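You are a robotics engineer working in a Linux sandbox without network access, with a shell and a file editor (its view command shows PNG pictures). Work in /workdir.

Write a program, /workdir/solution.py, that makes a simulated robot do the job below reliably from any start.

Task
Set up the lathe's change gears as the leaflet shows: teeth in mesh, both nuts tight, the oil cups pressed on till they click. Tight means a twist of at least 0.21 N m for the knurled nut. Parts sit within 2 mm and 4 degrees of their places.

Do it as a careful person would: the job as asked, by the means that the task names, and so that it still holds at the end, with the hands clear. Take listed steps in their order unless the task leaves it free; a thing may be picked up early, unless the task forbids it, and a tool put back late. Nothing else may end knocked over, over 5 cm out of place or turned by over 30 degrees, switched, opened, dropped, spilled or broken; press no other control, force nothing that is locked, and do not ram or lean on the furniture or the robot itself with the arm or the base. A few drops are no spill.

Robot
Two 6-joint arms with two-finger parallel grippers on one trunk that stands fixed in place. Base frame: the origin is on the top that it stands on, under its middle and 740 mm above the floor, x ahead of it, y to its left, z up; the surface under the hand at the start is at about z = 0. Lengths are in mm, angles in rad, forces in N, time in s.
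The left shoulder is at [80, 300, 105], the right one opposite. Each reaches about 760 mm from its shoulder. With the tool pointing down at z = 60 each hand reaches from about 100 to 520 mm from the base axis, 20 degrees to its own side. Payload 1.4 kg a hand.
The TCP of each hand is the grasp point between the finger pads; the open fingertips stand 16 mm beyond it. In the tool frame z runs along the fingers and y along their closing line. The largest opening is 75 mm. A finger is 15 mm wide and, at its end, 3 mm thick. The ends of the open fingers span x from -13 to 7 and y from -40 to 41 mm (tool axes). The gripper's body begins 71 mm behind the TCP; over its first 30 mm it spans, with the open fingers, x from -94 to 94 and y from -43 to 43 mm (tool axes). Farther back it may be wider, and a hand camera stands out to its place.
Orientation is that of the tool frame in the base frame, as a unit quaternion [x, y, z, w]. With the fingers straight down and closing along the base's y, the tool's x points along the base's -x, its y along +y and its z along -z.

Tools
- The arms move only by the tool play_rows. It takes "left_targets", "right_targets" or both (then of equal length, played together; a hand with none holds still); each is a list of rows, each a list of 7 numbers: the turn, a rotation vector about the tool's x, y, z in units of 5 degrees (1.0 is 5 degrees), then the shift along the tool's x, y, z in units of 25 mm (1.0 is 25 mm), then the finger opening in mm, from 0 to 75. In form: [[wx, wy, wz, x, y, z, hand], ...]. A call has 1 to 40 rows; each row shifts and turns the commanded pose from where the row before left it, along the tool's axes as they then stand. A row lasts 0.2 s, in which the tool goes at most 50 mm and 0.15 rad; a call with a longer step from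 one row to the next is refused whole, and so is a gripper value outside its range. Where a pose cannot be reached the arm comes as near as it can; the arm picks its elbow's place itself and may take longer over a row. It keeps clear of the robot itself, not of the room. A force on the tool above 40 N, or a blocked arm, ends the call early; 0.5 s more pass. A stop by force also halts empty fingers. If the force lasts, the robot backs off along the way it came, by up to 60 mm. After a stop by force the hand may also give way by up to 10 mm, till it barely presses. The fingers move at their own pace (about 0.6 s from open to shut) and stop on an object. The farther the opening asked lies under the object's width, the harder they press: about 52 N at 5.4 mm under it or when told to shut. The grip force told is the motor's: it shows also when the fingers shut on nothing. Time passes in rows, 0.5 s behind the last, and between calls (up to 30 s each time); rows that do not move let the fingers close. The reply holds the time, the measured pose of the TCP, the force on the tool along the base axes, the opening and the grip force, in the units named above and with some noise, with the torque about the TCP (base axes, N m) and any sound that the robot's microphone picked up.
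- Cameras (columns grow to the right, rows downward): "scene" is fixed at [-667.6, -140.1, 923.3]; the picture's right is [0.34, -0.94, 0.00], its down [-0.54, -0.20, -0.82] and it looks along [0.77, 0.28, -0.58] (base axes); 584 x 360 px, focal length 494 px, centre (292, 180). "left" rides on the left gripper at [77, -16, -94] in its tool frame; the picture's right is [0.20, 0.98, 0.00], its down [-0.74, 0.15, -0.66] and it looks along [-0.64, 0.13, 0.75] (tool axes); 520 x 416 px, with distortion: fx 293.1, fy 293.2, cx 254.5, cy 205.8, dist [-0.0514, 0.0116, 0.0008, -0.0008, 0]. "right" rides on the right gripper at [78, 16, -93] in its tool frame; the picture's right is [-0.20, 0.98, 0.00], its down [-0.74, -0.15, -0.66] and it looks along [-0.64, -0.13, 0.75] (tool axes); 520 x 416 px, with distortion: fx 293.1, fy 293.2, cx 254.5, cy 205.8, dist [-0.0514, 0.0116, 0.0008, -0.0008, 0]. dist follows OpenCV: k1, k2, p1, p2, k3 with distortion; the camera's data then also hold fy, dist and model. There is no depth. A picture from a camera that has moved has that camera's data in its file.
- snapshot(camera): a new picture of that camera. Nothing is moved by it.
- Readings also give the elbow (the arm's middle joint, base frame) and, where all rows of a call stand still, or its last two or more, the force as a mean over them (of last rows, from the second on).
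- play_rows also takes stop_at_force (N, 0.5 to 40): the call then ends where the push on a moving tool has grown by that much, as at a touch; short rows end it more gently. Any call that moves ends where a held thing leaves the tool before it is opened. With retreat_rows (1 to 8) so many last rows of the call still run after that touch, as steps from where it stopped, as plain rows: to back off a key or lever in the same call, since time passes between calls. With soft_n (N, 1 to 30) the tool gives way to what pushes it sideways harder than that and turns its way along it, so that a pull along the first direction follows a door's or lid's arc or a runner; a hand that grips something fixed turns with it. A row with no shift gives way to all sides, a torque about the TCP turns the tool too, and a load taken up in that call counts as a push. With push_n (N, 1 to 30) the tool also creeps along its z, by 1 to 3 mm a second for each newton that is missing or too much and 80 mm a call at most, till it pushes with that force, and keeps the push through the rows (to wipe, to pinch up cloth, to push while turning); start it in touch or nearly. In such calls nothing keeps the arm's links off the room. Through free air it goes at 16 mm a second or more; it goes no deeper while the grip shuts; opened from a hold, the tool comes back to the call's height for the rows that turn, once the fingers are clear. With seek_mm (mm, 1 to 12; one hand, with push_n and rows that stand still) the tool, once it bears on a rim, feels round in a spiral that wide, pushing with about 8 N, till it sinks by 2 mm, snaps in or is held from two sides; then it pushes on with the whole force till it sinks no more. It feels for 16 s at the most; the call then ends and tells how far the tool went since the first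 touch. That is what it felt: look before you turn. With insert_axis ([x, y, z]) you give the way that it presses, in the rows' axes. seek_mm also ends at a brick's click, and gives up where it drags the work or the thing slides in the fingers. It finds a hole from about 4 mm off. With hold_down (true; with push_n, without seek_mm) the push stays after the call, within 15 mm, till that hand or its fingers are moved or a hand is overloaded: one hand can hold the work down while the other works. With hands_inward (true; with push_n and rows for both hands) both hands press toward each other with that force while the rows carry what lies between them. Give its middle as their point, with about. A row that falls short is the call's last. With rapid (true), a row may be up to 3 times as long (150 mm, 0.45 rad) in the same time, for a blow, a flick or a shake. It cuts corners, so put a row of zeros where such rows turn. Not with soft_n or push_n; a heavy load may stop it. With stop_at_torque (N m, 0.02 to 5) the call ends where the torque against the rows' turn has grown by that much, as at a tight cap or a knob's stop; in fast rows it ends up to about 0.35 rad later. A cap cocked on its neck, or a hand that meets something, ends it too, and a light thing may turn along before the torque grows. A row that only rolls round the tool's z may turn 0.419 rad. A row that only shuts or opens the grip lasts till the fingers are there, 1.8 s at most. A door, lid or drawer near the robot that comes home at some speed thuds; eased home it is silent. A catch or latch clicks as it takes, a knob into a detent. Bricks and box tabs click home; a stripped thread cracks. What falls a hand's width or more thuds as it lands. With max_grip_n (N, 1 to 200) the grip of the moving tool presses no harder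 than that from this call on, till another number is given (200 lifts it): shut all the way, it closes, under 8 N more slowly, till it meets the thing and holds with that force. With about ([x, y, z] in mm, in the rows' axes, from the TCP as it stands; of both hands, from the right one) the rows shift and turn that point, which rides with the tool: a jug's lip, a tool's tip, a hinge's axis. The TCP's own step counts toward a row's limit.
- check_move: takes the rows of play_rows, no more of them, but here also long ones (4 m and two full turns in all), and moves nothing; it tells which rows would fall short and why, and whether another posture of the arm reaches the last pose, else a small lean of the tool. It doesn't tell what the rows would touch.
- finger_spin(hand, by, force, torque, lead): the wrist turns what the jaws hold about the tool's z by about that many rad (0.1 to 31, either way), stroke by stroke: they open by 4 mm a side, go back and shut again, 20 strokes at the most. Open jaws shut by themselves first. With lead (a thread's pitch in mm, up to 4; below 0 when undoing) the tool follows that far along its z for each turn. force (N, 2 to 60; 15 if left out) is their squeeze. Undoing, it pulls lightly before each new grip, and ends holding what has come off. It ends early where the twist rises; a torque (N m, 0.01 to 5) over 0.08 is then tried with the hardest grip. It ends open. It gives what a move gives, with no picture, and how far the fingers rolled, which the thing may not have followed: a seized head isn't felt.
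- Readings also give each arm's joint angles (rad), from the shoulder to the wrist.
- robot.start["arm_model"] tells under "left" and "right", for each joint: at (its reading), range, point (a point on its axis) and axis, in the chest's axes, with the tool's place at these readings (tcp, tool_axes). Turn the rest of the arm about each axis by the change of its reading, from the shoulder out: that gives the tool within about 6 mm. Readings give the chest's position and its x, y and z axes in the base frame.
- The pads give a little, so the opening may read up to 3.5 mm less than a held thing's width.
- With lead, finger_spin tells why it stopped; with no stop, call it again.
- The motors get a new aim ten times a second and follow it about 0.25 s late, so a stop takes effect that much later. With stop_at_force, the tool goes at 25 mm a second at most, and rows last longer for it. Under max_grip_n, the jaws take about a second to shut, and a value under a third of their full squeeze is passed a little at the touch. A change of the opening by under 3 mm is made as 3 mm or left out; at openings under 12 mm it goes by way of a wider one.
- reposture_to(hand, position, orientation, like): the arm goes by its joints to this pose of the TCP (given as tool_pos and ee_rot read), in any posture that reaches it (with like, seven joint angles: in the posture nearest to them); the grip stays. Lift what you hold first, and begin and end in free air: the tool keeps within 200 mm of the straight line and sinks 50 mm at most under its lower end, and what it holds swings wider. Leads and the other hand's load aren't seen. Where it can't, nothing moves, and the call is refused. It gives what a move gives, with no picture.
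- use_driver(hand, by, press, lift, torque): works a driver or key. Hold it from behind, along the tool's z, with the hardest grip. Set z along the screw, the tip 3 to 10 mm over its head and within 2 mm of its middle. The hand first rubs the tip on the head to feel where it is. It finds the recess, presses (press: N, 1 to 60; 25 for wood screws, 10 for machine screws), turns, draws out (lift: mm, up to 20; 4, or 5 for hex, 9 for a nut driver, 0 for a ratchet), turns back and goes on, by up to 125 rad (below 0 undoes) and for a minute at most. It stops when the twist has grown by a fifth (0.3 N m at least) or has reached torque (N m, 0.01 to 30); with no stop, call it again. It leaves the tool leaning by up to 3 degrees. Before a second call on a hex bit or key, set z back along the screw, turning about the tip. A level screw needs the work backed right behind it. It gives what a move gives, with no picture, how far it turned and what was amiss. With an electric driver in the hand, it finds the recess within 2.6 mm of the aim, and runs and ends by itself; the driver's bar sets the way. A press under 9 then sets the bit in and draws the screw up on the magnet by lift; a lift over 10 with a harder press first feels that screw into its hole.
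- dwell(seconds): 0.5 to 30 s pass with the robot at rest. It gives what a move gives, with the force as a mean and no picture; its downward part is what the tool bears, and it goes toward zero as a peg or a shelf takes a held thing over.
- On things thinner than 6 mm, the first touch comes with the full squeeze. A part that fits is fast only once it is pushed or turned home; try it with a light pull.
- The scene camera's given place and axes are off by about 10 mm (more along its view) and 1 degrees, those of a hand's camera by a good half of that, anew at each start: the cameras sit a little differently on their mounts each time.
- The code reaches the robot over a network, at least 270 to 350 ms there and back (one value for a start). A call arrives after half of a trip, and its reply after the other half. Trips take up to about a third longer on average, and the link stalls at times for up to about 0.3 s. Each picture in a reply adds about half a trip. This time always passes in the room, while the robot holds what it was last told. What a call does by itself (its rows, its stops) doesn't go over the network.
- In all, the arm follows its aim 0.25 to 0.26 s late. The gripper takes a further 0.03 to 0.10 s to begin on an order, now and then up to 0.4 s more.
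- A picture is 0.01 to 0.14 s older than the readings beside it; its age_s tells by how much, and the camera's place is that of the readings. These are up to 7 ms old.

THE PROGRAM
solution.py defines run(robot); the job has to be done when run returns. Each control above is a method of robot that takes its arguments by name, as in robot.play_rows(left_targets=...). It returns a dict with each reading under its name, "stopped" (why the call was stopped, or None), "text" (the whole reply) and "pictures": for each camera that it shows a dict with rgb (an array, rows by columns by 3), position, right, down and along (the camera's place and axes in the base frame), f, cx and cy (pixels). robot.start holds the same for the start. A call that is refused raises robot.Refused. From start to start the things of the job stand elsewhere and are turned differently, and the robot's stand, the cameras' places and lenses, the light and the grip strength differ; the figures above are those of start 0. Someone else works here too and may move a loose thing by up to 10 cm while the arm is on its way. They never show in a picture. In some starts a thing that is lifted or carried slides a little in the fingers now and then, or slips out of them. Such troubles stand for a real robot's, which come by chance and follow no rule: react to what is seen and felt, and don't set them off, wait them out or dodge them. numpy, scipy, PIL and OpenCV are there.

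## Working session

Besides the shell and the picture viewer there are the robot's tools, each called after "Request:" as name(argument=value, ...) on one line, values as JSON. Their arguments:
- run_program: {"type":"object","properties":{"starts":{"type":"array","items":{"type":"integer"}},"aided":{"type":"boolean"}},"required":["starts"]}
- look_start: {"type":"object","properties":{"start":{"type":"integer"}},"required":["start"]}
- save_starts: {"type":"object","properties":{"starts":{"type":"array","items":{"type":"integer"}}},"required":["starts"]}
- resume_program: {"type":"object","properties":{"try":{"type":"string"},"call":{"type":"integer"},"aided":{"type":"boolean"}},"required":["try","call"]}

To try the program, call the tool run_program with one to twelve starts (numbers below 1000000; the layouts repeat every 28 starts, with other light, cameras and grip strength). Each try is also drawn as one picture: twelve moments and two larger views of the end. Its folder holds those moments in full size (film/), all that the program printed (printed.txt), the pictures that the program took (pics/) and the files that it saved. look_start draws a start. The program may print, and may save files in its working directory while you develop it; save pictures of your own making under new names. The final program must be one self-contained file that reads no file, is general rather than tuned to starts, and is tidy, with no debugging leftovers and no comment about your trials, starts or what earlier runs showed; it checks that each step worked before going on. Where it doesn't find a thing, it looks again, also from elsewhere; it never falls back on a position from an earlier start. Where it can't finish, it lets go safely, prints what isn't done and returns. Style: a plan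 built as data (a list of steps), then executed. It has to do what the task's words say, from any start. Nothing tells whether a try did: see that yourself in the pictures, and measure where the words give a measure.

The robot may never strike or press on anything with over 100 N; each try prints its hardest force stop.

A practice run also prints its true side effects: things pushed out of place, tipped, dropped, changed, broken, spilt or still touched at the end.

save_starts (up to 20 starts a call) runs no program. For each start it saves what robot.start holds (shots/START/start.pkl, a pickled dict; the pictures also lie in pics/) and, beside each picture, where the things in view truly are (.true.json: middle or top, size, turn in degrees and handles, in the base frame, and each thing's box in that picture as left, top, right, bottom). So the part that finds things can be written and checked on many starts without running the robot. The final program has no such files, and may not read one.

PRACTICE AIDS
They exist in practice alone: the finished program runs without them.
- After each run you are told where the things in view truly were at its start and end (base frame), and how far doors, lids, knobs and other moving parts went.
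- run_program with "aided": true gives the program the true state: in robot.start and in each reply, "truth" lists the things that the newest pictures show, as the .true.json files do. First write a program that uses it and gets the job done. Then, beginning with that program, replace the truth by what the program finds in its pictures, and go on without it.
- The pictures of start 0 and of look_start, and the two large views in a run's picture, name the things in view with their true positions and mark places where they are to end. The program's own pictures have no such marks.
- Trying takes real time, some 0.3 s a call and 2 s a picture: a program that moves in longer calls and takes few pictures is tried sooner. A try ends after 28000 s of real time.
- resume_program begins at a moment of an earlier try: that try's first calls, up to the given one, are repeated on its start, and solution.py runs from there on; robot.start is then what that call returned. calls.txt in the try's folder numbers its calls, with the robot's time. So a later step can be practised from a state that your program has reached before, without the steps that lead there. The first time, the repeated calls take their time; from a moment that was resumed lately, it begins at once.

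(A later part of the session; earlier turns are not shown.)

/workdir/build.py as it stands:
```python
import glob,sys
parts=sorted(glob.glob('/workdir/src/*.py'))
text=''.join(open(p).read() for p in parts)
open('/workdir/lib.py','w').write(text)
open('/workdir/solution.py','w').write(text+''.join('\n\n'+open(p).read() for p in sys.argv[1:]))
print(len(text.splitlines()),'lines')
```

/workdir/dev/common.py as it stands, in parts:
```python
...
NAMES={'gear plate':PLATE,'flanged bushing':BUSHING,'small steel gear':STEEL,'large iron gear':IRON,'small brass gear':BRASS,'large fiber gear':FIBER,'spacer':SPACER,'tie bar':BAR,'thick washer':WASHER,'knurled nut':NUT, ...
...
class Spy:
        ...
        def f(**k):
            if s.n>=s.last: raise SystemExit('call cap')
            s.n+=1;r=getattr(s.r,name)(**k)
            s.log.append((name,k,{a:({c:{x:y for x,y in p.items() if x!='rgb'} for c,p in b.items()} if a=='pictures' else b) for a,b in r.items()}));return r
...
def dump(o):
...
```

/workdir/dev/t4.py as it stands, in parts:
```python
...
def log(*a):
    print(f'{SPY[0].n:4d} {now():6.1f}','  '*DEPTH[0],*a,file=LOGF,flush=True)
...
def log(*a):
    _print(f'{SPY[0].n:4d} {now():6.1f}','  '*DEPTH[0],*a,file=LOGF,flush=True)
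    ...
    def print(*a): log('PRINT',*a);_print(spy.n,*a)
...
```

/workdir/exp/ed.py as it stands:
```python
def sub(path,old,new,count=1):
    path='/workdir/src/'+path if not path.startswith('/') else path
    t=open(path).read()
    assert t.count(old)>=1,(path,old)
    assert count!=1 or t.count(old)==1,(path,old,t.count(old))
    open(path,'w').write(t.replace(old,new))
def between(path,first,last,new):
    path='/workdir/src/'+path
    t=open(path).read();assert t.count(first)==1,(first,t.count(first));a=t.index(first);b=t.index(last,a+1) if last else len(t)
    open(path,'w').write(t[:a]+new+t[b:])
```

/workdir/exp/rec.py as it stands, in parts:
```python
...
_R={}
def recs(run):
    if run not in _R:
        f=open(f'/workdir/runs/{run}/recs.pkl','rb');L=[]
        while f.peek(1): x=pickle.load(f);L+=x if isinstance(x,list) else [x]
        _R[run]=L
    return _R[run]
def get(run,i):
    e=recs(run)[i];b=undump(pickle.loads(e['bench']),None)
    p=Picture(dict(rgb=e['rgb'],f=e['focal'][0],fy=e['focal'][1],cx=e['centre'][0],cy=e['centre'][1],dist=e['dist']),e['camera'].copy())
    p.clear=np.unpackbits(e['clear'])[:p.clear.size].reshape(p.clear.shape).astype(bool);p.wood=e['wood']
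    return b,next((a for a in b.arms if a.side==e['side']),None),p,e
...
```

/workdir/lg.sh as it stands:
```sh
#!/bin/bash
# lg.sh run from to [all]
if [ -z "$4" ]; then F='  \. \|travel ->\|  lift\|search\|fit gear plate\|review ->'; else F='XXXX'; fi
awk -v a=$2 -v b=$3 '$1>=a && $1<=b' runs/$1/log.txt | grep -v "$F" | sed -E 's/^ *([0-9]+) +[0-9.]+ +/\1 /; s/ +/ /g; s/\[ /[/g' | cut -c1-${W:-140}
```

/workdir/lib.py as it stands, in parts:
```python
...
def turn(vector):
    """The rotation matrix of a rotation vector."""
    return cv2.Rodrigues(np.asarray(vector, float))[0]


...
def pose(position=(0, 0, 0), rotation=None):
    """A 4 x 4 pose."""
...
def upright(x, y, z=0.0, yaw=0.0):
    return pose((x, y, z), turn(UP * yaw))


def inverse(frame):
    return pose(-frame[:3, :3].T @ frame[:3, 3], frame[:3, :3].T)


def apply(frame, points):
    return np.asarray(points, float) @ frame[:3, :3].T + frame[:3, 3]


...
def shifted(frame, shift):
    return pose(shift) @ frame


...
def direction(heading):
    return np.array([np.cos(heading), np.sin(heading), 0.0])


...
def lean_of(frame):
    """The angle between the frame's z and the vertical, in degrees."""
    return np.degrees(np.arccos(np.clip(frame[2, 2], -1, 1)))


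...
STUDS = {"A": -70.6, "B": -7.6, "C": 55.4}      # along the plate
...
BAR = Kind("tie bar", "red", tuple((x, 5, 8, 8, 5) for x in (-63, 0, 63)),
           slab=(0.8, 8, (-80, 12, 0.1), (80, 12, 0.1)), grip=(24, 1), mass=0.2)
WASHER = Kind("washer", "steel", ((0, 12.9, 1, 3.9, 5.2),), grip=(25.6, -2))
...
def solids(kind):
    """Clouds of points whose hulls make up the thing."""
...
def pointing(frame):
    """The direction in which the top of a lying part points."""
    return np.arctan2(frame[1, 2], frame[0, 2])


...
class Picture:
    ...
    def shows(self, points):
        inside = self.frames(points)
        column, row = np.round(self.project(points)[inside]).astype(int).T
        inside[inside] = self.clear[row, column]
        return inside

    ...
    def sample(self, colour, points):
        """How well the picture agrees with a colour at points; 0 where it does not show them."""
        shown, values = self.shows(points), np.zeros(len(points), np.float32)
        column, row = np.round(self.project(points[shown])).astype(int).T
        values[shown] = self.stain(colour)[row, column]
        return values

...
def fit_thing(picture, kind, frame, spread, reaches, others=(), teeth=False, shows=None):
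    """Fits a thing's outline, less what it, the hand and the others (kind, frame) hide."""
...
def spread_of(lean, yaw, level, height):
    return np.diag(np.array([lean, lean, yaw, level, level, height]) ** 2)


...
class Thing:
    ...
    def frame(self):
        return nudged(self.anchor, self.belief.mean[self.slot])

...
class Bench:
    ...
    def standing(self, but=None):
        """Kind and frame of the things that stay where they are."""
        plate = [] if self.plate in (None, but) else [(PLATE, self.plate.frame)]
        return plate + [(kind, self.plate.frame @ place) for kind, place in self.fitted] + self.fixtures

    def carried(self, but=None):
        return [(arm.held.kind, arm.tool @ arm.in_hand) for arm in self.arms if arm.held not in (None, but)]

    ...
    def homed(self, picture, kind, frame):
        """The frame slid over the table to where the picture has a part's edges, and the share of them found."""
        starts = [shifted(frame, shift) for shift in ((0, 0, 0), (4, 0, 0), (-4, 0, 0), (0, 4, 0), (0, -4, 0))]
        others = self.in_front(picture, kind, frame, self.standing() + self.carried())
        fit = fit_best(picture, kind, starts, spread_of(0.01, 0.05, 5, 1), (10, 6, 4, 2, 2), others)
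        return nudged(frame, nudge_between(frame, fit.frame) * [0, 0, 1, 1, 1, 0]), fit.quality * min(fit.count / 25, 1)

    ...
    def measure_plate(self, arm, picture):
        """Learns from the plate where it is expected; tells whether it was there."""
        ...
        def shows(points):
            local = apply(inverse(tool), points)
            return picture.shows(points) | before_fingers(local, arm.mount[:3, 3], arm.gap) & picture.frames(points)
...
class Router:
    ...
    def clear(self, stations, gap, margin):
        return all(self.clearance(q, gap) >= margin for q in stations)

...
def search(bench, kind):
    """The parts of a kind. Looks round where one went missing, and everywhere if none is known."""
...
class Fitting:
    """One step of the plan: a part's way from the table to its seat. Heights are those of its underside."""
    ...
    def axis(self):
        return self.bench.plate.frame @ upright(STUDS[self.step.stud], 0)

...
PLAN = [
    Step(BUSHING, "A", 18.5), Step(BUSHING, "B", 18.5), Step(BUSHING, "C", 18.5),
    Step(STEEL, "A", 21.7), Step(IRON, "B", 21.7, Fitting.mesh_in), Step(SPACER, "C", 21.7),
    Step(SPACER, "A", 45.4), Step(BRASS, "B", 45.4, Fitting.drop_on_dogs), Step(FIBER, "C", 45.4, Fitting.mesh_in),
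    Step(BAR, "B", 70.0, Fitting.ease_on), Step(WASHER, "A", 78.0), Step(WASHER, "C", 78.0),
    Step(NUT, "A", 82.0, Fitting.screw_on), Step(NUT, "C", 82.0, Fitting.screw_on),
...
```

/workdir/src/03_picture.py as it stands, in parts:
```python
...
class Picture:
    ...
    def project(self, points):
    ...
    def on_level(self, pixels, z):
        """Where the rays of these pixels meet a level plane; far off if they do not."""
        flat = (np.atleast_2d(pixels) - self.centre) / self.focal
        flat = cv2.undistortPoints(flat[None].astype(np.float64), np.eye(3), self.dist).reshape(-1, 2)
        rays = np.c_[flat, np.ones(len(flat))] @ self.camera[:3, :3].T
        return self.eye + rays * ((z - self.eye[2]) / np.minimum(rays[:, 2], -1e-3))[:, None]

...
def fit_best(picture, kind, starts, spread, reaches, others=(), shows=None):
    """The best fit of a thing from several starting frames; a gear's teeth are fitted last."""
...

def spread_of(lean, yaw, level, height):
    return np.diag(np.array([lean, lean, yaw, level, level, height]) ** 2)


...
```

View /workdir/view/r.png

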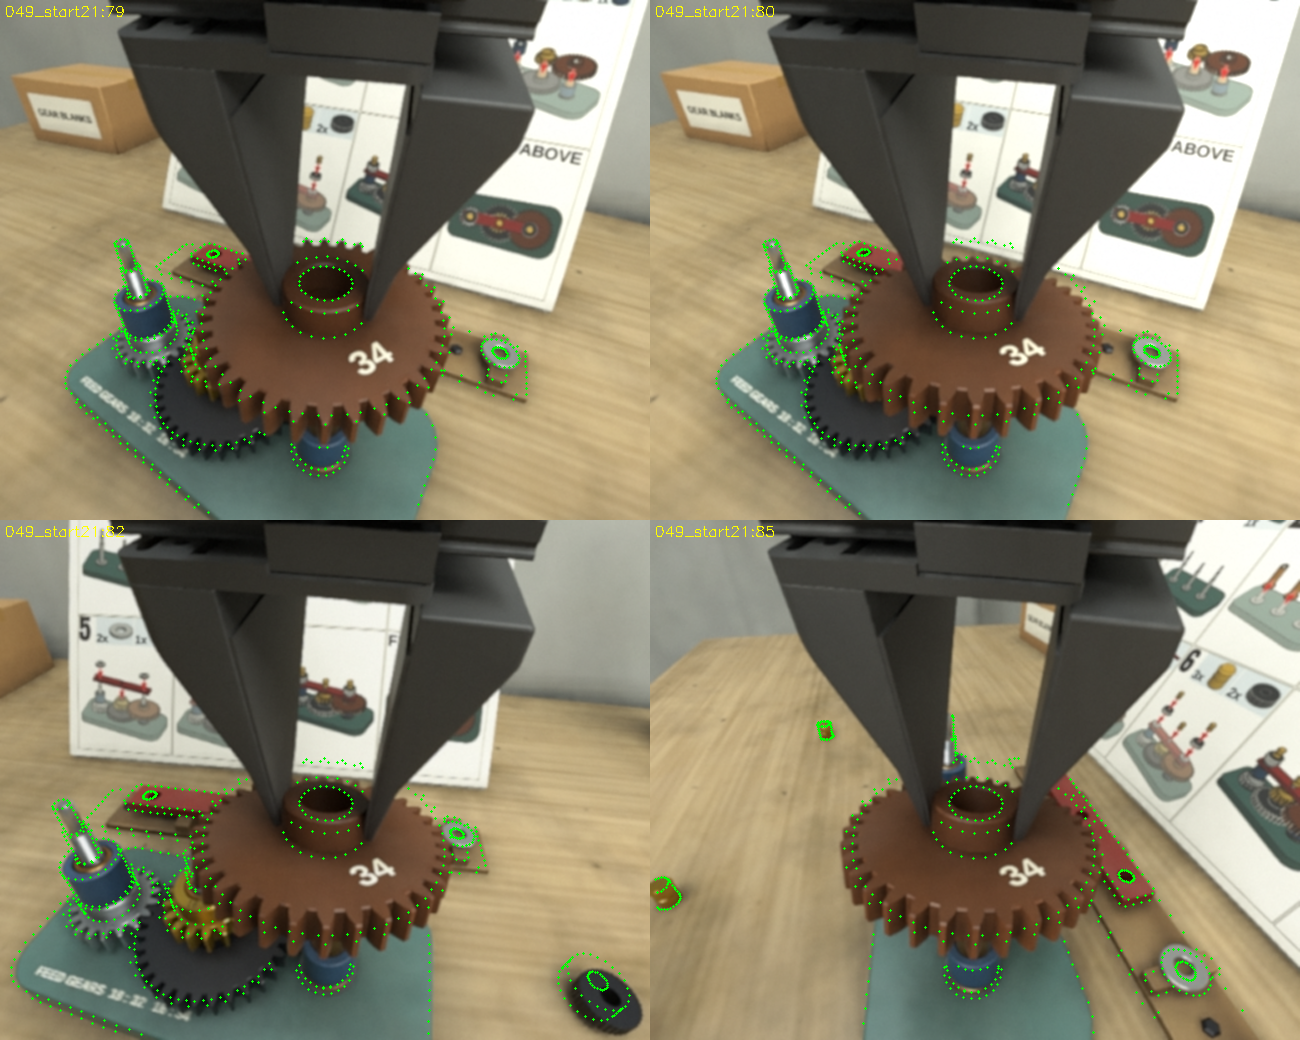

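```bash
cd /workdir
cat > exp/mk_insp.py <<'EOF'
import sys,glob,re;sys.path.insert(0,'/workdir/exp')
from rec import *
import rec,os
out=pickle.load(open('insp.pkl','rb')) if os.path.exists('insp.pkl') else {}
for d in sorted(sum((glob.glob(f'runs/{r}_*') for r in sys.argv[1:]),[])):
    run=d[5:];last=None;R=recs(run)
    for l in open(d+'/log.txt'):
        m=re.search(r' look (\d+)$',l)
        if m: last=int(m[1])
        if 'height_on_stud ->' in l and last<len(R):
            if run=='049_start27' and last>38: continue
            b,arm,p,e=get(run,last);s=PLAN[len(b.fitted)];ax=b.plate.frame@upright(STUDS[s.stud],0)
            T=[t for t in e['truth'] or [] if NAMES.get(t['name']) is s.kind and np.linalg.norm((t['centre']-ax[:3,3])[:2])<16 and t['centre'][2]>s.seat-3]
            t=max(T,key=lambda t:t['centre'][2],default=None);v=l.split('->')[1].strip()
            out[run,last]=dict(e=e,true=t and t['centre'][2]-s.kind.height/2,tilt=t and t['tilt'],old=None if v=='None' else float(v),ntruth=len(e['truth'] or []))
    rec._R.clear()
pickle.dump(out,open('insp.pkl','wb'));print(len(out))
EOF
OMP_NUM_THREADS=1 python exp/mk_insp.py 046 048 049; ls -la insp.pkl; cat > exp/t_insp.py <<'EOF'
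import sys,collections;sys.path.insert(0,'/workdir/exp')
import rec
from rec import *
D=pickle.load(open('/workdir/insp.pkl','rb'))
def load(key):
    rec._R['x']=[D[key]['e']];b,arm,p,e=get('x',0);return b,arm,p,PLAN[len(b.fitted)]
if __name__=='__main__':
    S=collections.defaultdict(list)
    for key,d in D.items():
        s=PLAN[len(pickle.loads(d['e']['bench'])['fitted'])]
        if d['true'] is None or d['old'] is None or abs(d['old']-d['true'])>1.4 or abs(d['true']-s.seat)>1.2: print(key,s.kind.name,s.stud,s.seat,'true',d['true'] and round(d['true'],1),d['tilt'],'old',d['old'] and round(d['old'],1),d['ntruth'])
        else: S[s.kind.name].append(d['old']-s.seat)
    for k,v in S.items(): print(k,len(v),np.round([np.mean(v),np.std(v),min(v),max(v)],2).tolist())
EOF
python exp/t_insp.py
```

```text
527
-rw-r--r-- 1 agent agent 575889169 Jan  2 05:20 insp.pkl
('046_start1', 38) iron gear B 21.7 true 23.1 0 old 20.6 16
('046_start1', 68) oil cup A 97.2 true None None old 97.8 16
('046_start1', 71) oil cup B 83.0 true 84.2 0 old 78.9 16
('046_start11', 24) steel gear A 21.7 true 21.1 0 old 22.8 16
('046_start11', 27) iron gear B 21.7 true 23.1 1 old 22.6 16
('046_start11', 69) oil cup B 83.0 true None None old 83.2 16
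('046_start11', 80) oil cup C 97.2 true 99.2 0 old 98.6 16
('046_start11', 81) oil cup C 97.2 true 99.2 0 old 98.6 16
('046_start11', 82) oil cup C 97.2 true 99.2 0 old 98.7 16
('046_start11', 83) oil cup C 97.2 true 99.2 0 old 99.0 16
('046_start11', 84) oil cup C 97.2 true 99.2 0 old 99.3 16
('046_start11', 85) oil cup C 97.2 true 99.2 0 old 98.3 16
('046_start11', 86) oil cup C 97.2 true 97.2 0 old 98.7 16
('046_start12', 15) bushing A 18.5 true 18.6 0 old 16.3 16
('046_start12', 30) iron gear B 21.7 true 23.1 0 old 32.4 16
('046_start12', 31) iron gear B 21.7 true 23.1 0 old 24.0 16
('046_start12', 32) iron gear B 21.7 true 23.1 0 old 21.7 16
('046_start12', 41) brass gear B 45.4 true 45.1 0 old 47.2 16
('046_start12', 77) oil cup A 97.2 true None None old 99.6 16
('046_start12', 78) oil cup A 97.2 true None None old 98.0 16
('046_start12', 79) oil cup A 97.2 true None None old 99.3 16
('046_start12', 80) oil cup A 97.2 true None None old 98.1 16
('046_start12', 81) oil cup A 97.2 true None None old 97.7 16
('046_start12', 87) oil cup C 97.2 true None None old 97.7 16
('046_start14', 21) bushing C 18.5 true 18.6 0 old 16.8 16
('046_start14', 27) iron gear B 21.7 true 23.1 1 old 20.4 16
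('046_start14', 36) brass gear B 45.4 true 45.1 0 old 47.1 16
('046_start14', 37) brass gear B 45.4 true 45.1 0 old 47.0 16
('046_start14', 64) oil cup A 97.2 true None None old 97.3 16
('046_start14', 70) oil cup C 97.2 true None None old 97.5 16
('046_start15', 19) bushing B 18.5 true 18.6 0 old None 16
('046_start15', 29) iron gear B 21.7 true 23.1 0 old 21.5 16
('046_start15', 71) oil cup A 97.2 true None None old 95.4 16
('046_start15', 74) oil cup B 83.0 true None None old 84.4 16
('046_start15', 75) oil cup B 83.0 true None None old 84.6 16
('046_start15', 76) oil cup B 83.0 true None None old 84.4 16
('046_start15', 77) oil cup B 83.0 true None None old 84.5 16
('046_start15', 78) oil cup B 83.0 true None None old 84.7 16
('046_start15', 79) oil cup B 83.0 true None None old 84.1 16
('046_start15', 80) oil cup B 83.0 true None None old 84.7 16
('046_start15', 81) oil cup B 83.0 true None None old 84.6 16
('046_start15', 82) oil cup B 83.0 true None None old 84.1 16
('046_start18', 26) steel gear A 21.7 true 21.1 0 old 23.0 16
('046_start18', 30) iron gear B 21.7 true 23.1 1 old 22.2 16
('046_start19', 31) iron gear B 21.7 true 23.1 1 old 22.2 16
('046_start19', 35) spacer C 21.7 true None None old 22.5 0
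('046_start19', 69) oil cup B 83.0 true None None old 83.1 16
('046_start19', 72) oil cup C 97.2 true None None old 97.4 16
('048_start0', 31) iron gear B 21.7 true 23.1 1 old 21.8 16
('048_start0', 36) spacer C 21.7 true 60.1 6 old 60.9 16
('048_start0', 37) spacer C 21.7 true 60.1 6 old 61.1 16
('048_start0', 72) oil cup A 97.2 true None None old 97.8 16
('048_start13', 87) iron gear B 21.7 true 23.1 0 old 21.6 16
('048_start16', 33) iron gear B 21.7 true 23.1 0 old 19.9 16
('048_start17', 68) iron gear B 21.7 true 23.1 0 old 22.5 16
('048_start20', 24) steel gear A 21.7 true 55.1 2 old 56.2 16
('048_start20', 25) steel gear A 21.7 true 55.1 2 old 56.0 16
('048_start20', 29) iron gear B 21.7 true 23.1 0 old 22.5 16
('048_start20', 60) oil cup A 97.2 true None None old 97.5 16
('048_start20', 66) oil cup C 97.2 true None None old 97.8 16
('048_start22', 27) steel gear A 21.7 true 21.1 0 old 24.4 16
('048_start22', 38) iron gear B 21.7 true 23.1 0 old 21.2 16
('048_start22', 73) oil cup A 97.2 true None None old 97.2 16
('048_start22', 79) oil cup C 97.2 true None None old 97.8 16
('048_start24', 20) bushing B 18.5 true 18.6 0 old 16.7 16
('048_start24', 30) steel gear A 21.7 true 21.1 0 old 32.1 16
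('048_start24', 31) steel gear A 21.7 true 21.1 0 old 23.1 16
('048_start24', 32) steel gear A 21.7 true 21.1 0 old None 16
('048_start24', 43) iron gear B 21.7 true 23.1 0 old 21.3 16
('048_start24', 58) fiber gear C 45.4 true 45.1 0 old None 16
('048_start24', 77) knurled nut C 82.0 true 81.0 0 old 82.9 16
('048_start24', 80) oil cup A 97.2 true None None old 98.0 16
('048_start24', 83) oil cup B 83.0 true None None old 83.9 16
('048_start26', 16) bushing A 18.5 true 18.6 0 old 17.2 16
('048_start26', 28) iron gear B 21.7 true 23.1 0 old 21.3 16
('048_start27', 15) bushing A 18.5 true 18.6 0 old 17.1 16
('048_start27', 21) bushing B 18.5 true 18.6 0 old 16.0 16
('048_start27', 27) steel gear A 21.7 true 21.1 0 old 24.5 16
('048_start27', 31) iron gear B 21.7 true 23.1 1 old 20.1 16
('048_start27', 35) spacer C 21.7 true 21.1 0 old 23.3 16
('048_start27', 42) brass gear B 45.4 true 45.1 0 old 48.4 16
('048_start27', 43) brass gear B 45.4 true 45.1 0 old None 16
('048_start4', 32) iron gear B 21.7 true 23.1 0 old 21.4 16
('048_start4', 107) oil cup B 83.0 true None None old 83.1 16
('048_start8', 38) iron gear B 21.7 true 23.1 0 old 20.1 16
('048_start8', 64) knurled nut A 82.0 true 82.0 0 old 80.4 16
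('048_start8', 71) oil cup A 97.2 true None None old 97.3 16
('048_start8', 83) oil cup C 97.2 true None None old 97.6 16
('048_start9', 28) iron gear B 21.7 true 23.1 1 old 22.0 16
('049_start10', 37) iron gear B 21.7 true 23.1 0 old 22.0 16
('049_start13', 47) iron gear B 21.7 true 23.1 0 old 22.3 16
('049_start13', 81) oil cup A 97.2 true None None old 97.5 16
('049_start13', 84) oil cup B 83.0 true None None old 83.4 16
('049_start15', 35) iron gear B 21.7 true 23.1 0 old 22.1 16
('049_start15', 99) oil cup A 97.2 true None None old 96.0 16
('049_start15', 105) oil cup C 97.2 true None None old 97.0 16
('049_start16', 34) iron gear B 21.7 true 23.1 1 old 20.7 16
('049_start17', 23) bushing A 18.5 true 18.6 0 old 17.2 16
('049_start17', 43) iron gear B 21.7 true 23.1 1 old 23.5 16
('049_start17', 44) iron gear B 21.7 true 23.1 1 old 20.7 16
('049_start17', 55) brass gear B 45.4 true 65.2 14 old None 16
('049_start17', 56) brass gear B 45.4 true 65.2 14 old 46.1 16
('049_start17', 63) tie bar B 70.0 true None None old None 16
('049_start17', 64) tie bar B 70.0 true None None old None 16
('049_start17', 65) tie bar B 70.0 true None None old None 16
('049_start17', 68) tie bar B 70.0 true 73.0 1 old 74.1 16
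('049_start17', 69) tie bar B 70.0 true 73.0 1 old 73.7 16
('049_start17', 71) tie bar B 70.0 true None None old None 16
('049_start17', 72) tie bar B 70.0 true None None old None 16
('049_start17', 73) tie bar B 70.0 true None None old None 16
('049_start17', 82) tie bar B 70.0 true 73.0 0 old 73.3 16
('049_start17', 83) tie bar B 70.0 true 73.0 0 old 73.3 16
('049_start17', 84) tie bar B 70.0 true 73.0 0 old 73.7 16
('049_start17', 85) tie bar B 70.0 true 73.0 0 old 72.4 16
('049_start17', 86) tie bar B 70.0 true 73.0 0 old 73.5 16
('049_start17', 87) tie bar B 70.0 true 73.0 0 old 73.0 16
('049_start17', 88) tie bar B 70.0 true 73.0 0 old 72.9 16
('049_start17', 89) tie bar B 70.0 true 73.0 0 old 72.7 16
('049_start18', 33) iron gear B 21.7 true 23.1 1 old 21.9 16
('049_start18', 73) oil cup A 97.2 true None None old 97.2 16
('049_start18', 79) oil cup C 97.2 true None None old 97.6 16
('049_start21', 32) bushing B 18.5 true 18.6 0 old 17.1 16
('049_start21', 38) bushing C 18.5 true 18.6 0 old 16.8 16
('049_start21', 45) steel gear A 21.7 true 21.1 0 old 31.4 16
('049_start21', 46) steel gear A 21.7 true 21.1 0 old None 16
('049_start21', 52) iron gear B 21.7 true 23.1 0 old 21.0 16
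('049_start21', 61) brass gear B 45.4 true 45.1 0 old 43.3 16
('049_start21', 113) oil cup B 83.0 true None None old 82.9 16
('049_start21', 116) oil cup C 97.2 true None None old 97.0 16
('049_start23', 72) iron gear B 21.7 true 23.1 0 old 21.4 16
('049_start23', 84) fiber gear C 45.4 true 45.1 0 old None 16
('049_start23', 91) washer A 78.0 true 78.0 2 old 79.6 16
('049_start23', 107) oil cup A 97.2 true None None old 97.6 16
('049_start23', 113) oil cup C 97.2 true None None old 98.2 16
('049_start25', 26) bushing C 18.5 true 18.6 0 old 17.0 16
('049_start25', 32) iron gear B 21.7 true 23.1 0 old 20.8 16
('049_start25', 62) oil cup A 97.2 true None None old 97.3 16
('049_start25', 68) oil cup C 97.2 true None None old 97.1 16
('049_start26', 33) iron gear B 21.7 true 23.1 0 old 20.5 16
('049_start26', 70) oil cup B 83.0 true None None old 83.5 16
('049_start27', 36) steel gear A 21.7 true 21.1 0 old 24.8 16
('049_start27', 37) steel gear A 21.7 true 21.1 0 old 32.0 16
('049_start27', 38) steel gear A 21.7 true 21.1 0 old None 16
('049_start9', 38) iron gear B 21.7 true 23.1 0 old 21.3 16
('049_start9', 81) oil cup B 83.0 true None None old 84.8 16
('049_start9', 82) oil cup B 83.0 true None None old 83.3 16
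('049_start9', 87) oil cup C 97.2 true None None old 97.4 16
bushing 85 [-0.79, 0.37, -1.25, 0.49]
steel gear 29 [-0.14, 0.56, -1.22, 0.82]
spacer 58 [-0.27, 0.56, -1.66, 0.84]
brass gear 27 [-0.47, 0.57, -1.36, 0.86]
fiber gear 29 [-0.39, 0.69, -1.6, 0.78]
tie bar 26 [0.32, 0.42, -0.67, 1.15]
washer 51 [0.17, 0.53, -1.25, 1.09]
knurled nut 46 [-0.44, 0.41, -1.15, 0.9]
oil cup 29 [0.15, 0.41, -0.84, 1.33]
```

```bash
cd /workdir && cat > exp/t_insp2.py <<'EOF'
from t_insp import *
import time
def scan(b,p,kind,axis,lowest,highest):
    others=b.standing()+b.carried();fits=[]
    for height in np.arange(lowest,highest,2.5):
        frame=axis@upright(0,0,height)
        P=0.8*apply(frame,np.vstack(solids(kind)))+0.2*apply(frame,kind.middle)
        if p.sample(kind.colour,P).sum()>0.3*p.shows(P).sum():
            for ph in (np.arange(4)/4*2*np.pi/kind.teeth if kind.teeth else (0,)):
                fits.append(fit_thing(p,kind,frame@upright(0,0,0,ph),spread_of(0.01,0.05 if kind.teeth else 0.01,0.3,2),(4,3,2,2),others,True))
    return [((inverse(axis)@f.frame)[2,3],f.quality,f.count) for f in fits]
if __name__=='__main__':
    out={};part=int(sys.argv[1])
    for j,(key,d) in enumerate(D.items()):
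        if j%2!=part: continue
        b,arm,p,s=load(key);b.measure_plate(arm,p);f=Fitting(b,s);t0=time.time()
        out[key]=(s,scan(b,p,s.kind,f.axis,s.seat-2.5,f.entry+3),time.time()-t0);out[key]=(s.kind.name,s.seat,d['true'],*out[key][1:])
    pickle.dump(out,open(f'/tmp/scan{part}.pkl','wb'))
EOF
cd exp; (OMP_NUM_THREADS=1 timeout 570 python t_insp2.py 0 & OMP_NUM_THREADS=1 timeout 570 python t_insp2.py 1; wait); cd ..; cat > exp/t_insp3.py <<'EOF'
import pickle,numpy as np,collections
O={**pickle.load(open('/tmp/scan0.pkl','rb')),**pickle.load(open('/tmp/scan1.pkl','rb'))}
S=collections.defaultdict(list)
for key,(name,seat,true,fits,t) in O.items():
    if true is None and name=='tie bar': continue
    ref=seat if true is None or abs(true-seat)<1.6 else true
    sc=lambda f:f[1]*f[2]/(f[2]+10)
    T=max([f for f in fits if abs(f[0]-ref)<2.2],key=sc,default=(np.nan,0,1));F=max([f for f in fits if abs(f[0]-ref)>=2.2],key=sc,default=(np.nan,0,1))
    S[name].append((T[0]-ref,T[1],F[1],sc(T)-sc(F),t))
    if sc(T)<sc(F)+.03 or T[1]<.5: print(key,name,'ref',round(ref,1),'T',np.round(T,2),'F',np.round(F,2))
for k,v in S.items():
    v=np.array(v);print(f"{k:12s} n{len(v)} bias {np.nanmean(v[:,0]):.2f} sd {np.nanstd(v[:,0]):.2f} max {np.nanmax(v[:,0]):.1f} qT",np.percentile(v[:,1],[0,10,50]).round(2),'qF',np.percentile(v[:,2],[50,90,100]).round(2),f't {v[:,4].mean():.1f}')
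EOF
python exp/t_insp3.py
```

```text
('046_start12', 77) oil cup ref 97.2 T [99.32  0.73 51.  ] F [99.63  0.75 51.  ]
('049_start17', 55) brass gear ref 65.2 T [ 66.28   0.36 104.  ] F [44.24  0.44 80.  ]
('046_start1', 71) oil cup ref 83.0 T [84.36  0.57 51.  ] F [78.91  0.65 51.  ]
('046_start12', 15) bushing ref 18.5 T [18.12  0.7  70.  ] F [16.27  0.84 37.  ]
('048_start27', 21) bushing ref 18.5 T [17.17  0.71 70.  ] F [16.02  0.81 37.  ]
('048_start27', 42) brass gear ref 45.4 T [44.05  0.56 79.  ] F [55.33  0.53 98.  ]
('049_start17', 56) brass gear ref 65.2 T [ 66.73   0.49 104.  ] F [60.57  0.51 99.  ]
('049_start27', 37) steel gear ref 21.7 T [21.74  0.57 84.  ] F [24.88  0.54 83.  ]
bushing      n96 bias -0.85 sd 0.41 max 0.5 qT [0.7  0.77 0.84] qF [0.49 0.59 0.84] t 0.1
iron gear    n33 bias -0.68 sd 0.47 max 0.3 qT [0.69 0.73 0.84] qF [0.45 0.5  0.56] t 0.9
spacer       n62 bias -0.18 sd 0.64 max 1.6 qT [0.59 0.7  0.84] qF [0.47 0.6  0.9 ] t 0.1
fiber gear   n31 bias -0.52 sd 0.38 max -0.0 qT [0.72 0.78 0.82] qF [0.41 0.47 0.49] t 0.6
washer       n52 bias 0.20 sd 0.56 max 1.6 qT [0.57 0.67 0.81] qF [0.33 0.52 0.62] t 0.1
knurled nut  n48 bias -0.43 sd 0.47 max 0.9 qT [0.54 0.63 0.74] qF [0.47 0.52 0.56] t 0.1
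oil cup      n85 bias 0.38 sd 0.71 max 2.1 qT [0.53 0.57 0.67] qF [0.39 0.55 0.75] t 0.1
steel gear   n43 bias -0.19 sd 0.44 max 0.6 qT [0.57 0.66 0.79] qF [0.47 0.51 0.56] t 0.6
brass gear   n35 bias -0.48 sd 0.62 max 1.6 qT [0.36 0.58 0.78] qF [0.5  0.54 0.59] t 0.5
tie bar      n36 bias 0.31 sd 0.44 max 1.1 qT [0.77 0.81 0.91] qF [0.57 0.73 0.8 ] t 0.1
```

```bash
cd /workdir && python - <<'EOF'
import sys;sys.path.insert(0,'/workdir/exp')
from ed import *
sub('03_picture.py','''def spread_of(lean, yaw, level, height):''','''def fit_leaning(picture, kind, frames, others):
    """The best fit of a round part that may lean any way, from near some upright frames."""
    leans = [pose(kind.middle, turn(direction(way) * 0.25)) @ pose(-kind.middle) for way in np.arange(6) * np.pi / 3]
    starts = [frame @ lean for frame, lean in itertools.product(frames, leans)]
    return fit_best(picture, kind, starts, spread_of(0.12, 0.01, 2.5, 3), (10, 6, 4, 3, 2, 2), others)


def spread_of(lean, yaw, level, height):''')
EOF
python build.py; cat > exp/t_insp4.py <<'EOF'
from t_insp import *
import time
S=collections.defaultdict(list)
for j,(key,d) in enumerate(D.items()):
    s=PLAN[len(pickle.loads(d['e']['bench'])['fitted'])];odd=d['true'] is not None and d['true']>s.seat+3
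    if s.kind is BAR or not odd and j%3: continue
    b,arm,p,s=load(key);b.measure_plate(arm,p);f=Fitting(b,s);t0=time.time()
    hs=(f.entry-8,f.entry-2) if f.entry<80 else (f.SHOULDER,)
    ft=fit_leaning(p,s.kind,[f.axis@upright(0,0,h) for h in hs],b.standing()+b.carried());L=inverse(f.axis)@ft.frame
    if odd or ft.quality>.62 and L[2,3]>s.seat+3: print(key,s.kind.name,'true',d['true'],d['tilt'],f'q {ft.quality:.2f} n {ft.count}',L[:3,3],f'lean {lean_of(L):.0f}')
    if not odd and L[2,3]>s.seat+3: S[s.kind.name].append((ft.quality,time.time()-t0))
for k,v in S.items(): v=np.array(v);print(k,len(v),np.percentile(v[:,0],[50,90,100]).round(2).tolist(),v[:,1].mean().round(2))
print('washer')
for i in (59,60,61,62,63,72,74,107):
    b,arm,p,e=get('049_start10',i);b.measure_plate(arm,p);k=WASHER;fr=upright(364,6,15);m=apply(fr,k.middle)
    frames=[shifted(fr,p.on_level(p.project(m),m[2]+dz)[0]-m) for dz in (0,-4,-8)]
    ft=fit_leaning(p,k,frames,b.standing());print(i,round(np.linalg.norm(m-p.eye)),f'q {ft.quality:.2f} n {ft.count}',apply(ft.frame,k.middle),f'lean {lean_of(ft.frame):.0f} dir {pointing(ft.frame):.2f}',round(b.homed(p,k,fr)[1],2))
EOF
cd exp; OMP_NUM_THREADS=1 timeout 570 python t_insp4.py
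```

```text
2357 lines
('046_start1', 71) oil cup true 84.15 0 q 0.73 n 51 [ 0.2 -2.3 86.6] lean 6
('046_start15', 75) oil cup true None None q 0.73 n 51 [ 1.9 -0.1 86.2] lean 6
('046_start15', 78) oil cup true None None q 0.65 n 49 [-2.1  1.2 90.8] lean 15
('046_start15', 81) oil cup true None None q 0.65 n 51 [-1.   1.  91.9] lean 15
('048_start0', 36) spacer true 60.15 6 q 0.97 n 68 [ 0.2 -1.1 61. ] lean 5
('048_start0', 37) spacer true 60.15 6 q 0.88 n 68 [ 0.2 -0.6 60.9] lean 5
('048_start0', 75) oil cup true 83.15 0 q 0.63 n 51 [-1.5  1.7 90.5] lean 19
('048_start20', 24) steel gear true 55.15 2 q 0.84 n 104 [ 0.1  0.1 55.3] lean 2
('048_start20', 25) steel gear true 55.15 2 q 0.77 n 102 [-0.1  1.5 56.4] lean 3
('048_start24', 83) oil cup true None None q 0.74 n 47 [-2.1  1.2 89.2] lean 25
('049_start16', 71) oil cup true 83.15 0 q 0.65 n 51 [-0.1  1.2 90.7] lean 22
('049_start17', 55) brass gear true 65.15 14 q 0.73 n 105 [ 0.9 -2.3 67.2] lean 15
('049_start17', 56) brass gear true 65.15 14 q 0.72 n 102 [ 0.2 -0.5 64.7] lean 14
bushing 32 [0.28, 0.35, 0.57] 0.08
steel gear 15 [0.25, 0.31, 0.37] 0.24
spacer 18 [0.38, 0.45, 0.49] 0.18
knurled nut 16 [0.52, 0.58, 0.6] 0.11
oil cup 10 [0.65, 0.73, 0.74] 0.11
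fiber gear 8 [0.32, 0.36, 0.37] 0.29
washer 16 [0.43, 0.52, 0.55] 0.1
iron gear 12 [0.28, 0.32, 0.34] 0.26
brass gear 13 [0.43, 0.51, 0.52] 0.27
washer
59 372 q 0.90 n 48 [368.    2.3  10.8] lean 21 dir 0.75 0.48
60 168 q 0.92 n 48 [365.1   3.1  12. ] lean 21 dir 0.73 0.31
61 253 q 0.98 n 48 [363.8   5.   16.1] lean 22 dir 0.68 0.56
62 252 q 0.98 n 48 [363.5   3.2  14.8] lean 22 dir 0.74 0.46
63 166 q 0.94 n 48 [366.2   4.   11.8] lean 22 dir 0.76 0.31
72 165 q 0.92 n 48 [366.9   3.5  11. ] lean 22 dir 0.78 0.38
74 165 q 0.92 n 48 [367.2   3.6  10.6] lean 21 dir 0.81 0.35
107 168 q 0.94 n 48 [364.2   4.5  13.9] lean 22 dir 0.74 0.46
```

```bash
cd /workdir && W=140 ./lg.sh 049_start23 176 212 a | grep -E "  \. |^[0-9]+ \. |measure_part|approach ->|FAILS|settle|fit steel" | head -60; echo; W=120 ./lg.sh 049_start9 318 345 | grep -E "descend|stir|inspect ->|PRINT|take_again|measure_held" | head -40
```

```text
176 . 5 l [312.3 129.8 140.5] h0.00 t-0.22 gap 31.9 F[-4.6 2.3 -2.1] tz 0.05 
178 . 21 l [698.2 329.6 65.1] h0.31 t-0.80 gap 54.0 F[9.8 -0.5 2.2] tz -0.10 
179 fit steel gear q 0.68 n 111 [713.2 338.7 0.5] lean 0.2
179 fit steel gear q 0.67 n 111 [713.2 338.6 0.6] lean 0.1
179 measure_part -> True [713.1 338.7 0. ] err [-0.9 0.7 -0.1]
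179 approach -> left tilt 0.8 spare 24 
180 . 6 l [707.8 333.9 28. ] h0.30 t-0.80 gap 54.0 F[10.6 -0.4 -0.4] tz 0.08 
181 . 2 l [707.3 334.8 27.9] h0.30 t-0.80 gap 54.0 F[0.3 -0.2 -0.6] tz -0.03 
182 . 2 l [711.2 335.5 39.4] h0.30 t-0.82 gap 54.0 F[-4.4 -0.3 -2.5] tz -0.01 
183 . 3 l [702.6 335.8 17.2] h0.30 t-0.77 gap 54.0 F[-1.1 -0.1 4.5] tz -0.07 
184 . 4 l [709.6 337.4 31.3] h0.30 t-0.81 gap 54.0 F[-1.5 -0.8 -3.2] tz -0.02 
185 . 2 l [704.4 335.3 25.2] h0.30 t-0.79 gap 54.0 F[9.9 -0.2 -0.5] tz 0.01 
185 settle -> [-3. -1.3 -5.4]
186 . 0 {'then_open': 0, 'max_grip_n': 200} l [703.8 335.3 26. ] h0.30 t-0.79 gap 48.3 F[9.1 -0.6 -0.9] tz 0.01 
186 take_hold FAILS the fingers missed the steel gear
186 fetch FAILS the fingers missed the steel gear
187 . 1 {'then_open': 62.3} l [703.5 336.5 25.1] h0.30 t-0.79 gap 62.4 F[3.1 0.1 -0.7] tz 0.02 
188 . 5 l [706.4 334.3 63.4] h0.30 t-0.80 gap 62.4 F[-11.8 -0.6 -1.1] tz 0.03 
189 . 7 l [694.1 346. 57.3] h-0.30 t-0.80 gap 54.4 F[-12.2 -1.4 -1.6] tz 0.10 
190 fit steel gear q 0.57 n 112 [711.5 339.2 -1.2] lean 0.5
190 fit steel gear q 0.63 n 110 [712.2 339.1 -1.4] lean 0.3
190 measure_part -> True [712.6 339.2 -0. ] err [-0.4 1.2 -0.2]
190 approach -> left tilt 0.8 spare 24 
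191 . 6 l [703.7 343. 28.9] h-0.30 t-0.80 gap 54.4 F[6.5 1.8 -0.5] tz -0.03 
192 . 2 l [709.8 343.1 37.7] h-0.30 t-0.82 gap 54.4 F[-13.1 -1.1 -1.1] tz 0.02 
193 . 3 l [707.6 339.9 33. ] h-0.31 t-0.80 gap 54.4 F[-2.1 -0.3 1.6] tz 0.02 
194 . 2 l [708.2 340.7 36.3] h-0.30 t-0.81 gap 54.4 F[0.8 -0.2 -1. ] tz 0.00 
195 . 3 l [708.8 340.4 28.9] h-0.31 t-0.81 gap 54.4 F[7.7 0.3 2.9] tz 0.05 
196 . 2 l [708.9 340.9 44.5] h-0.30 t-0.81 gap 54.4 F[0.1 0.3 -1.5] tz 0.00 
196 settle -> [2.2 0.3 13.8]
197 . 6 l [700.6 340.9 17.8] h-0.30 t-0.77 gap 54.2 F[-5.7 -1.6 4.7] tz 0.14 
198 . 0 {'then_open': 0, 'max_grip_n': 200} l [702.8 340.9 18.1] h-0.31 t-0.78 gap 48.9 F[5.6 1.2 3.3] tz 0.02 
198 take_hold FAILS the fingers missed the steel gear
198 fetch FAILS the fingers missed the steel gear
199 . 1 {'then_open': 62.9} l [701.6 339. 18.3] h-0.31 t-0.78 gap 63.0 F[-5.9 1.2 1.8] tz 0.08 
200 . 5 l [698.5 336.3 37.8] h-0.31 t-0.75 gap 63.0 F[-10.6 -1.5 -1.1] tz 0.05 
201 . 18 l [693.1 324.7 52.5] h0.62 t-0.86 gap 54.0 F[10.6 -0.9 1.1] tz -0.01 
202 fit steel gear q 0.59 n 112 [713.9 341.3 1.1] lean 0.3
202 fit steel gear q 0.59 n 112 [713.7 341. 1.1] lean 0.1
202 measure_part -> True [713.4 340.9 0. ] err [-1.6 1.9 -0.1]
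202 approach -> left tilt 0.87 spare 24 
203 . 6 l [708. 337.4 28.7] h0.61 t-0.87 gap 54.0 F[6.3 -0.4 -0.3] tz 0.07 
203 settle -> [-0.2 0.5 -1.4]
204 . 0 {'then_open': 0, 'max_grip_n': 200} l [708.7 336.8 29.4] h0.60 t-0.87 gap 37.0 F[8.7 -0.5 -0.8] tz 0.06 
204 take_hold FAILS the fingers missed the steel gear
204 fetch FAILS the fingers missed the steel gear
205 . 1 {'then_open': 51.0} l [708.8 334.9 28.9] h0.60 t-0.87 gap 51.0 F[-8.3 0.8 -1. ] tz -0.01 
206 . 3 l [707.8 332.1 38.9] h0.61 t-0.85 gap 51.0 F[2.2 -1. 1.3] tz 0.03 
207 . 20 l [691.4 351.5 59.5] h-0.62 t-0.86 gap 54.0 F[5.2 2.1 1.1] tz 0.07 
208 fit steel gear q 0.62 n 110 [714.3 339.5 1.4] lean 0.8
208 fit steel gear q 0.59 n 112 [714.3 339.4 1.4] lean 0.1
208 measure_part -> True [714.1 339.2 0. ] err [0.1 -2.8 -0.1]
208 approach -> left tilt 0.87 spare 24 
209 . 7 l [705.3 341.7 29.5] h-0.60 t-0.86 gap 54.0 F[7.5 2. 0.4] tz -0.07 
210 . 2 l [712.1 341.3 36.1] h-0.60 t-0.88 gap 54.0 F[-9.9 -1.7 -1.6] tz 0.07 
211 . 3 l [706.9 343.8 23.9] h-0.61 t-0.86 gap 54.0 F[12.3 1.7 -0.7] tz 0.05 
212 . 3 l [706.2 341.9 25. ] h-0.61 t-0.86 gap 54.0 F[12.5 3. -0.2] tz -0.02 

318 descend -> [86.5 0. 5. ] h 86.0 xy [-0.1 0.2] lean 0.0 yaw -0.80 push 0.0
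319 descend -> [77. 0. 5.] h 85.8 xy [-0.5 0.5] lean 0.9 yaw -0.80 push 0.0
320 stir -> [1.3] {'push': 3} h 85.6 xy [-1.4 0.8] lean 0.3 yaw -0.80 push 3
321 descend -> [77. 1.5 5. ] h 85.4 xy [0.2 0.1] lean 0.6 yaw -0.81 push 1.4992767815303794
322 stir -> [1.7] {'push': 3} h 85.4 xy [-1.4 1.1] lean 0.3 yaw -0.80 push 3
323 descend -> [77. 2.9 5. ] h 85.2 xy [0.1 -0. ] lean 0.8 yaw -0.81 push 2.9282607864800996
324 stir -> [2.] {'push': 3} h 85.3 xy [-0.8 0.9] lean 0.4 yaw -0.81 push 3
325 descend -> [77. 4.3 5. ] h 85.8 xy [0. 0.2] lean 1.1 yaw -0.81 push 4.3189042480899955
326 stir -> [2.3] {'push': 3} h 85.5 xy [-1. 0.9] lean 0.2 yaw -0.81 push 3
327 descend -> [77. 5.8 5. ] h 84.9 xy [0.4 -0.1] lean 0.6 yaw -0.81 push 5.807247485514927
328 stir -> [2.7] {'push': 3} h 85.3 xy [-1.2 1. ] lean 0.4 yaw -0.81 push 3
329 descend -> [77. 7.2 5. ] h 84.7 xy [0.1 0.1] lean 0.8 yaw -0.81 push 7.154290923532553
330 stir -> [3.] {'push': 3} h 85.3 xy [-1.4 1.3] lean 0.5 yaw -0.81 push 3
331 descend -> [77. 8.5 5. ] h 84.7 xy [-0. 0.5] lean 0.6 yaw -0.81 push 8.462691748668853
332 stir -> [3.3] {'push': 3} h 85.4 xy [-1.5 1.2] lean 0.4 yaw -0.81 push 3
333 descend -> [77. 9.8 5. ] h 84.9 xy [-0.2 0.1] lean 0.8 yaw -0.81 push 9.780077964362423
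334 stir -> [3.7] {'push': 3} h 85.3 xy [-1.3 1. ] lean 0.4 yaw -0.80 push 3
335 descend -> [77. 11.1 5. ] h 84.5 xy [-0.3 0.4] lean 0.7 yaw -0.81 push 11.12728433908838
336 stir -> [4.] {'push': 3} h 85.3 xy [-1.3 1.3] lean 0.5 yaw -0.81 push 3
337 descend -> [77. 12.4 5. ] h 85.1 xy [-1.2 0.9] lean 1.0 yaw -0.81 push 12.399000983899382
337 PRINT Trouble with the washer: the washer sticks 5 mm above its seat.
341 inspect -> 78.55570863682269 seat 78.0 err [-2.4 -0.7 -0.2]
```

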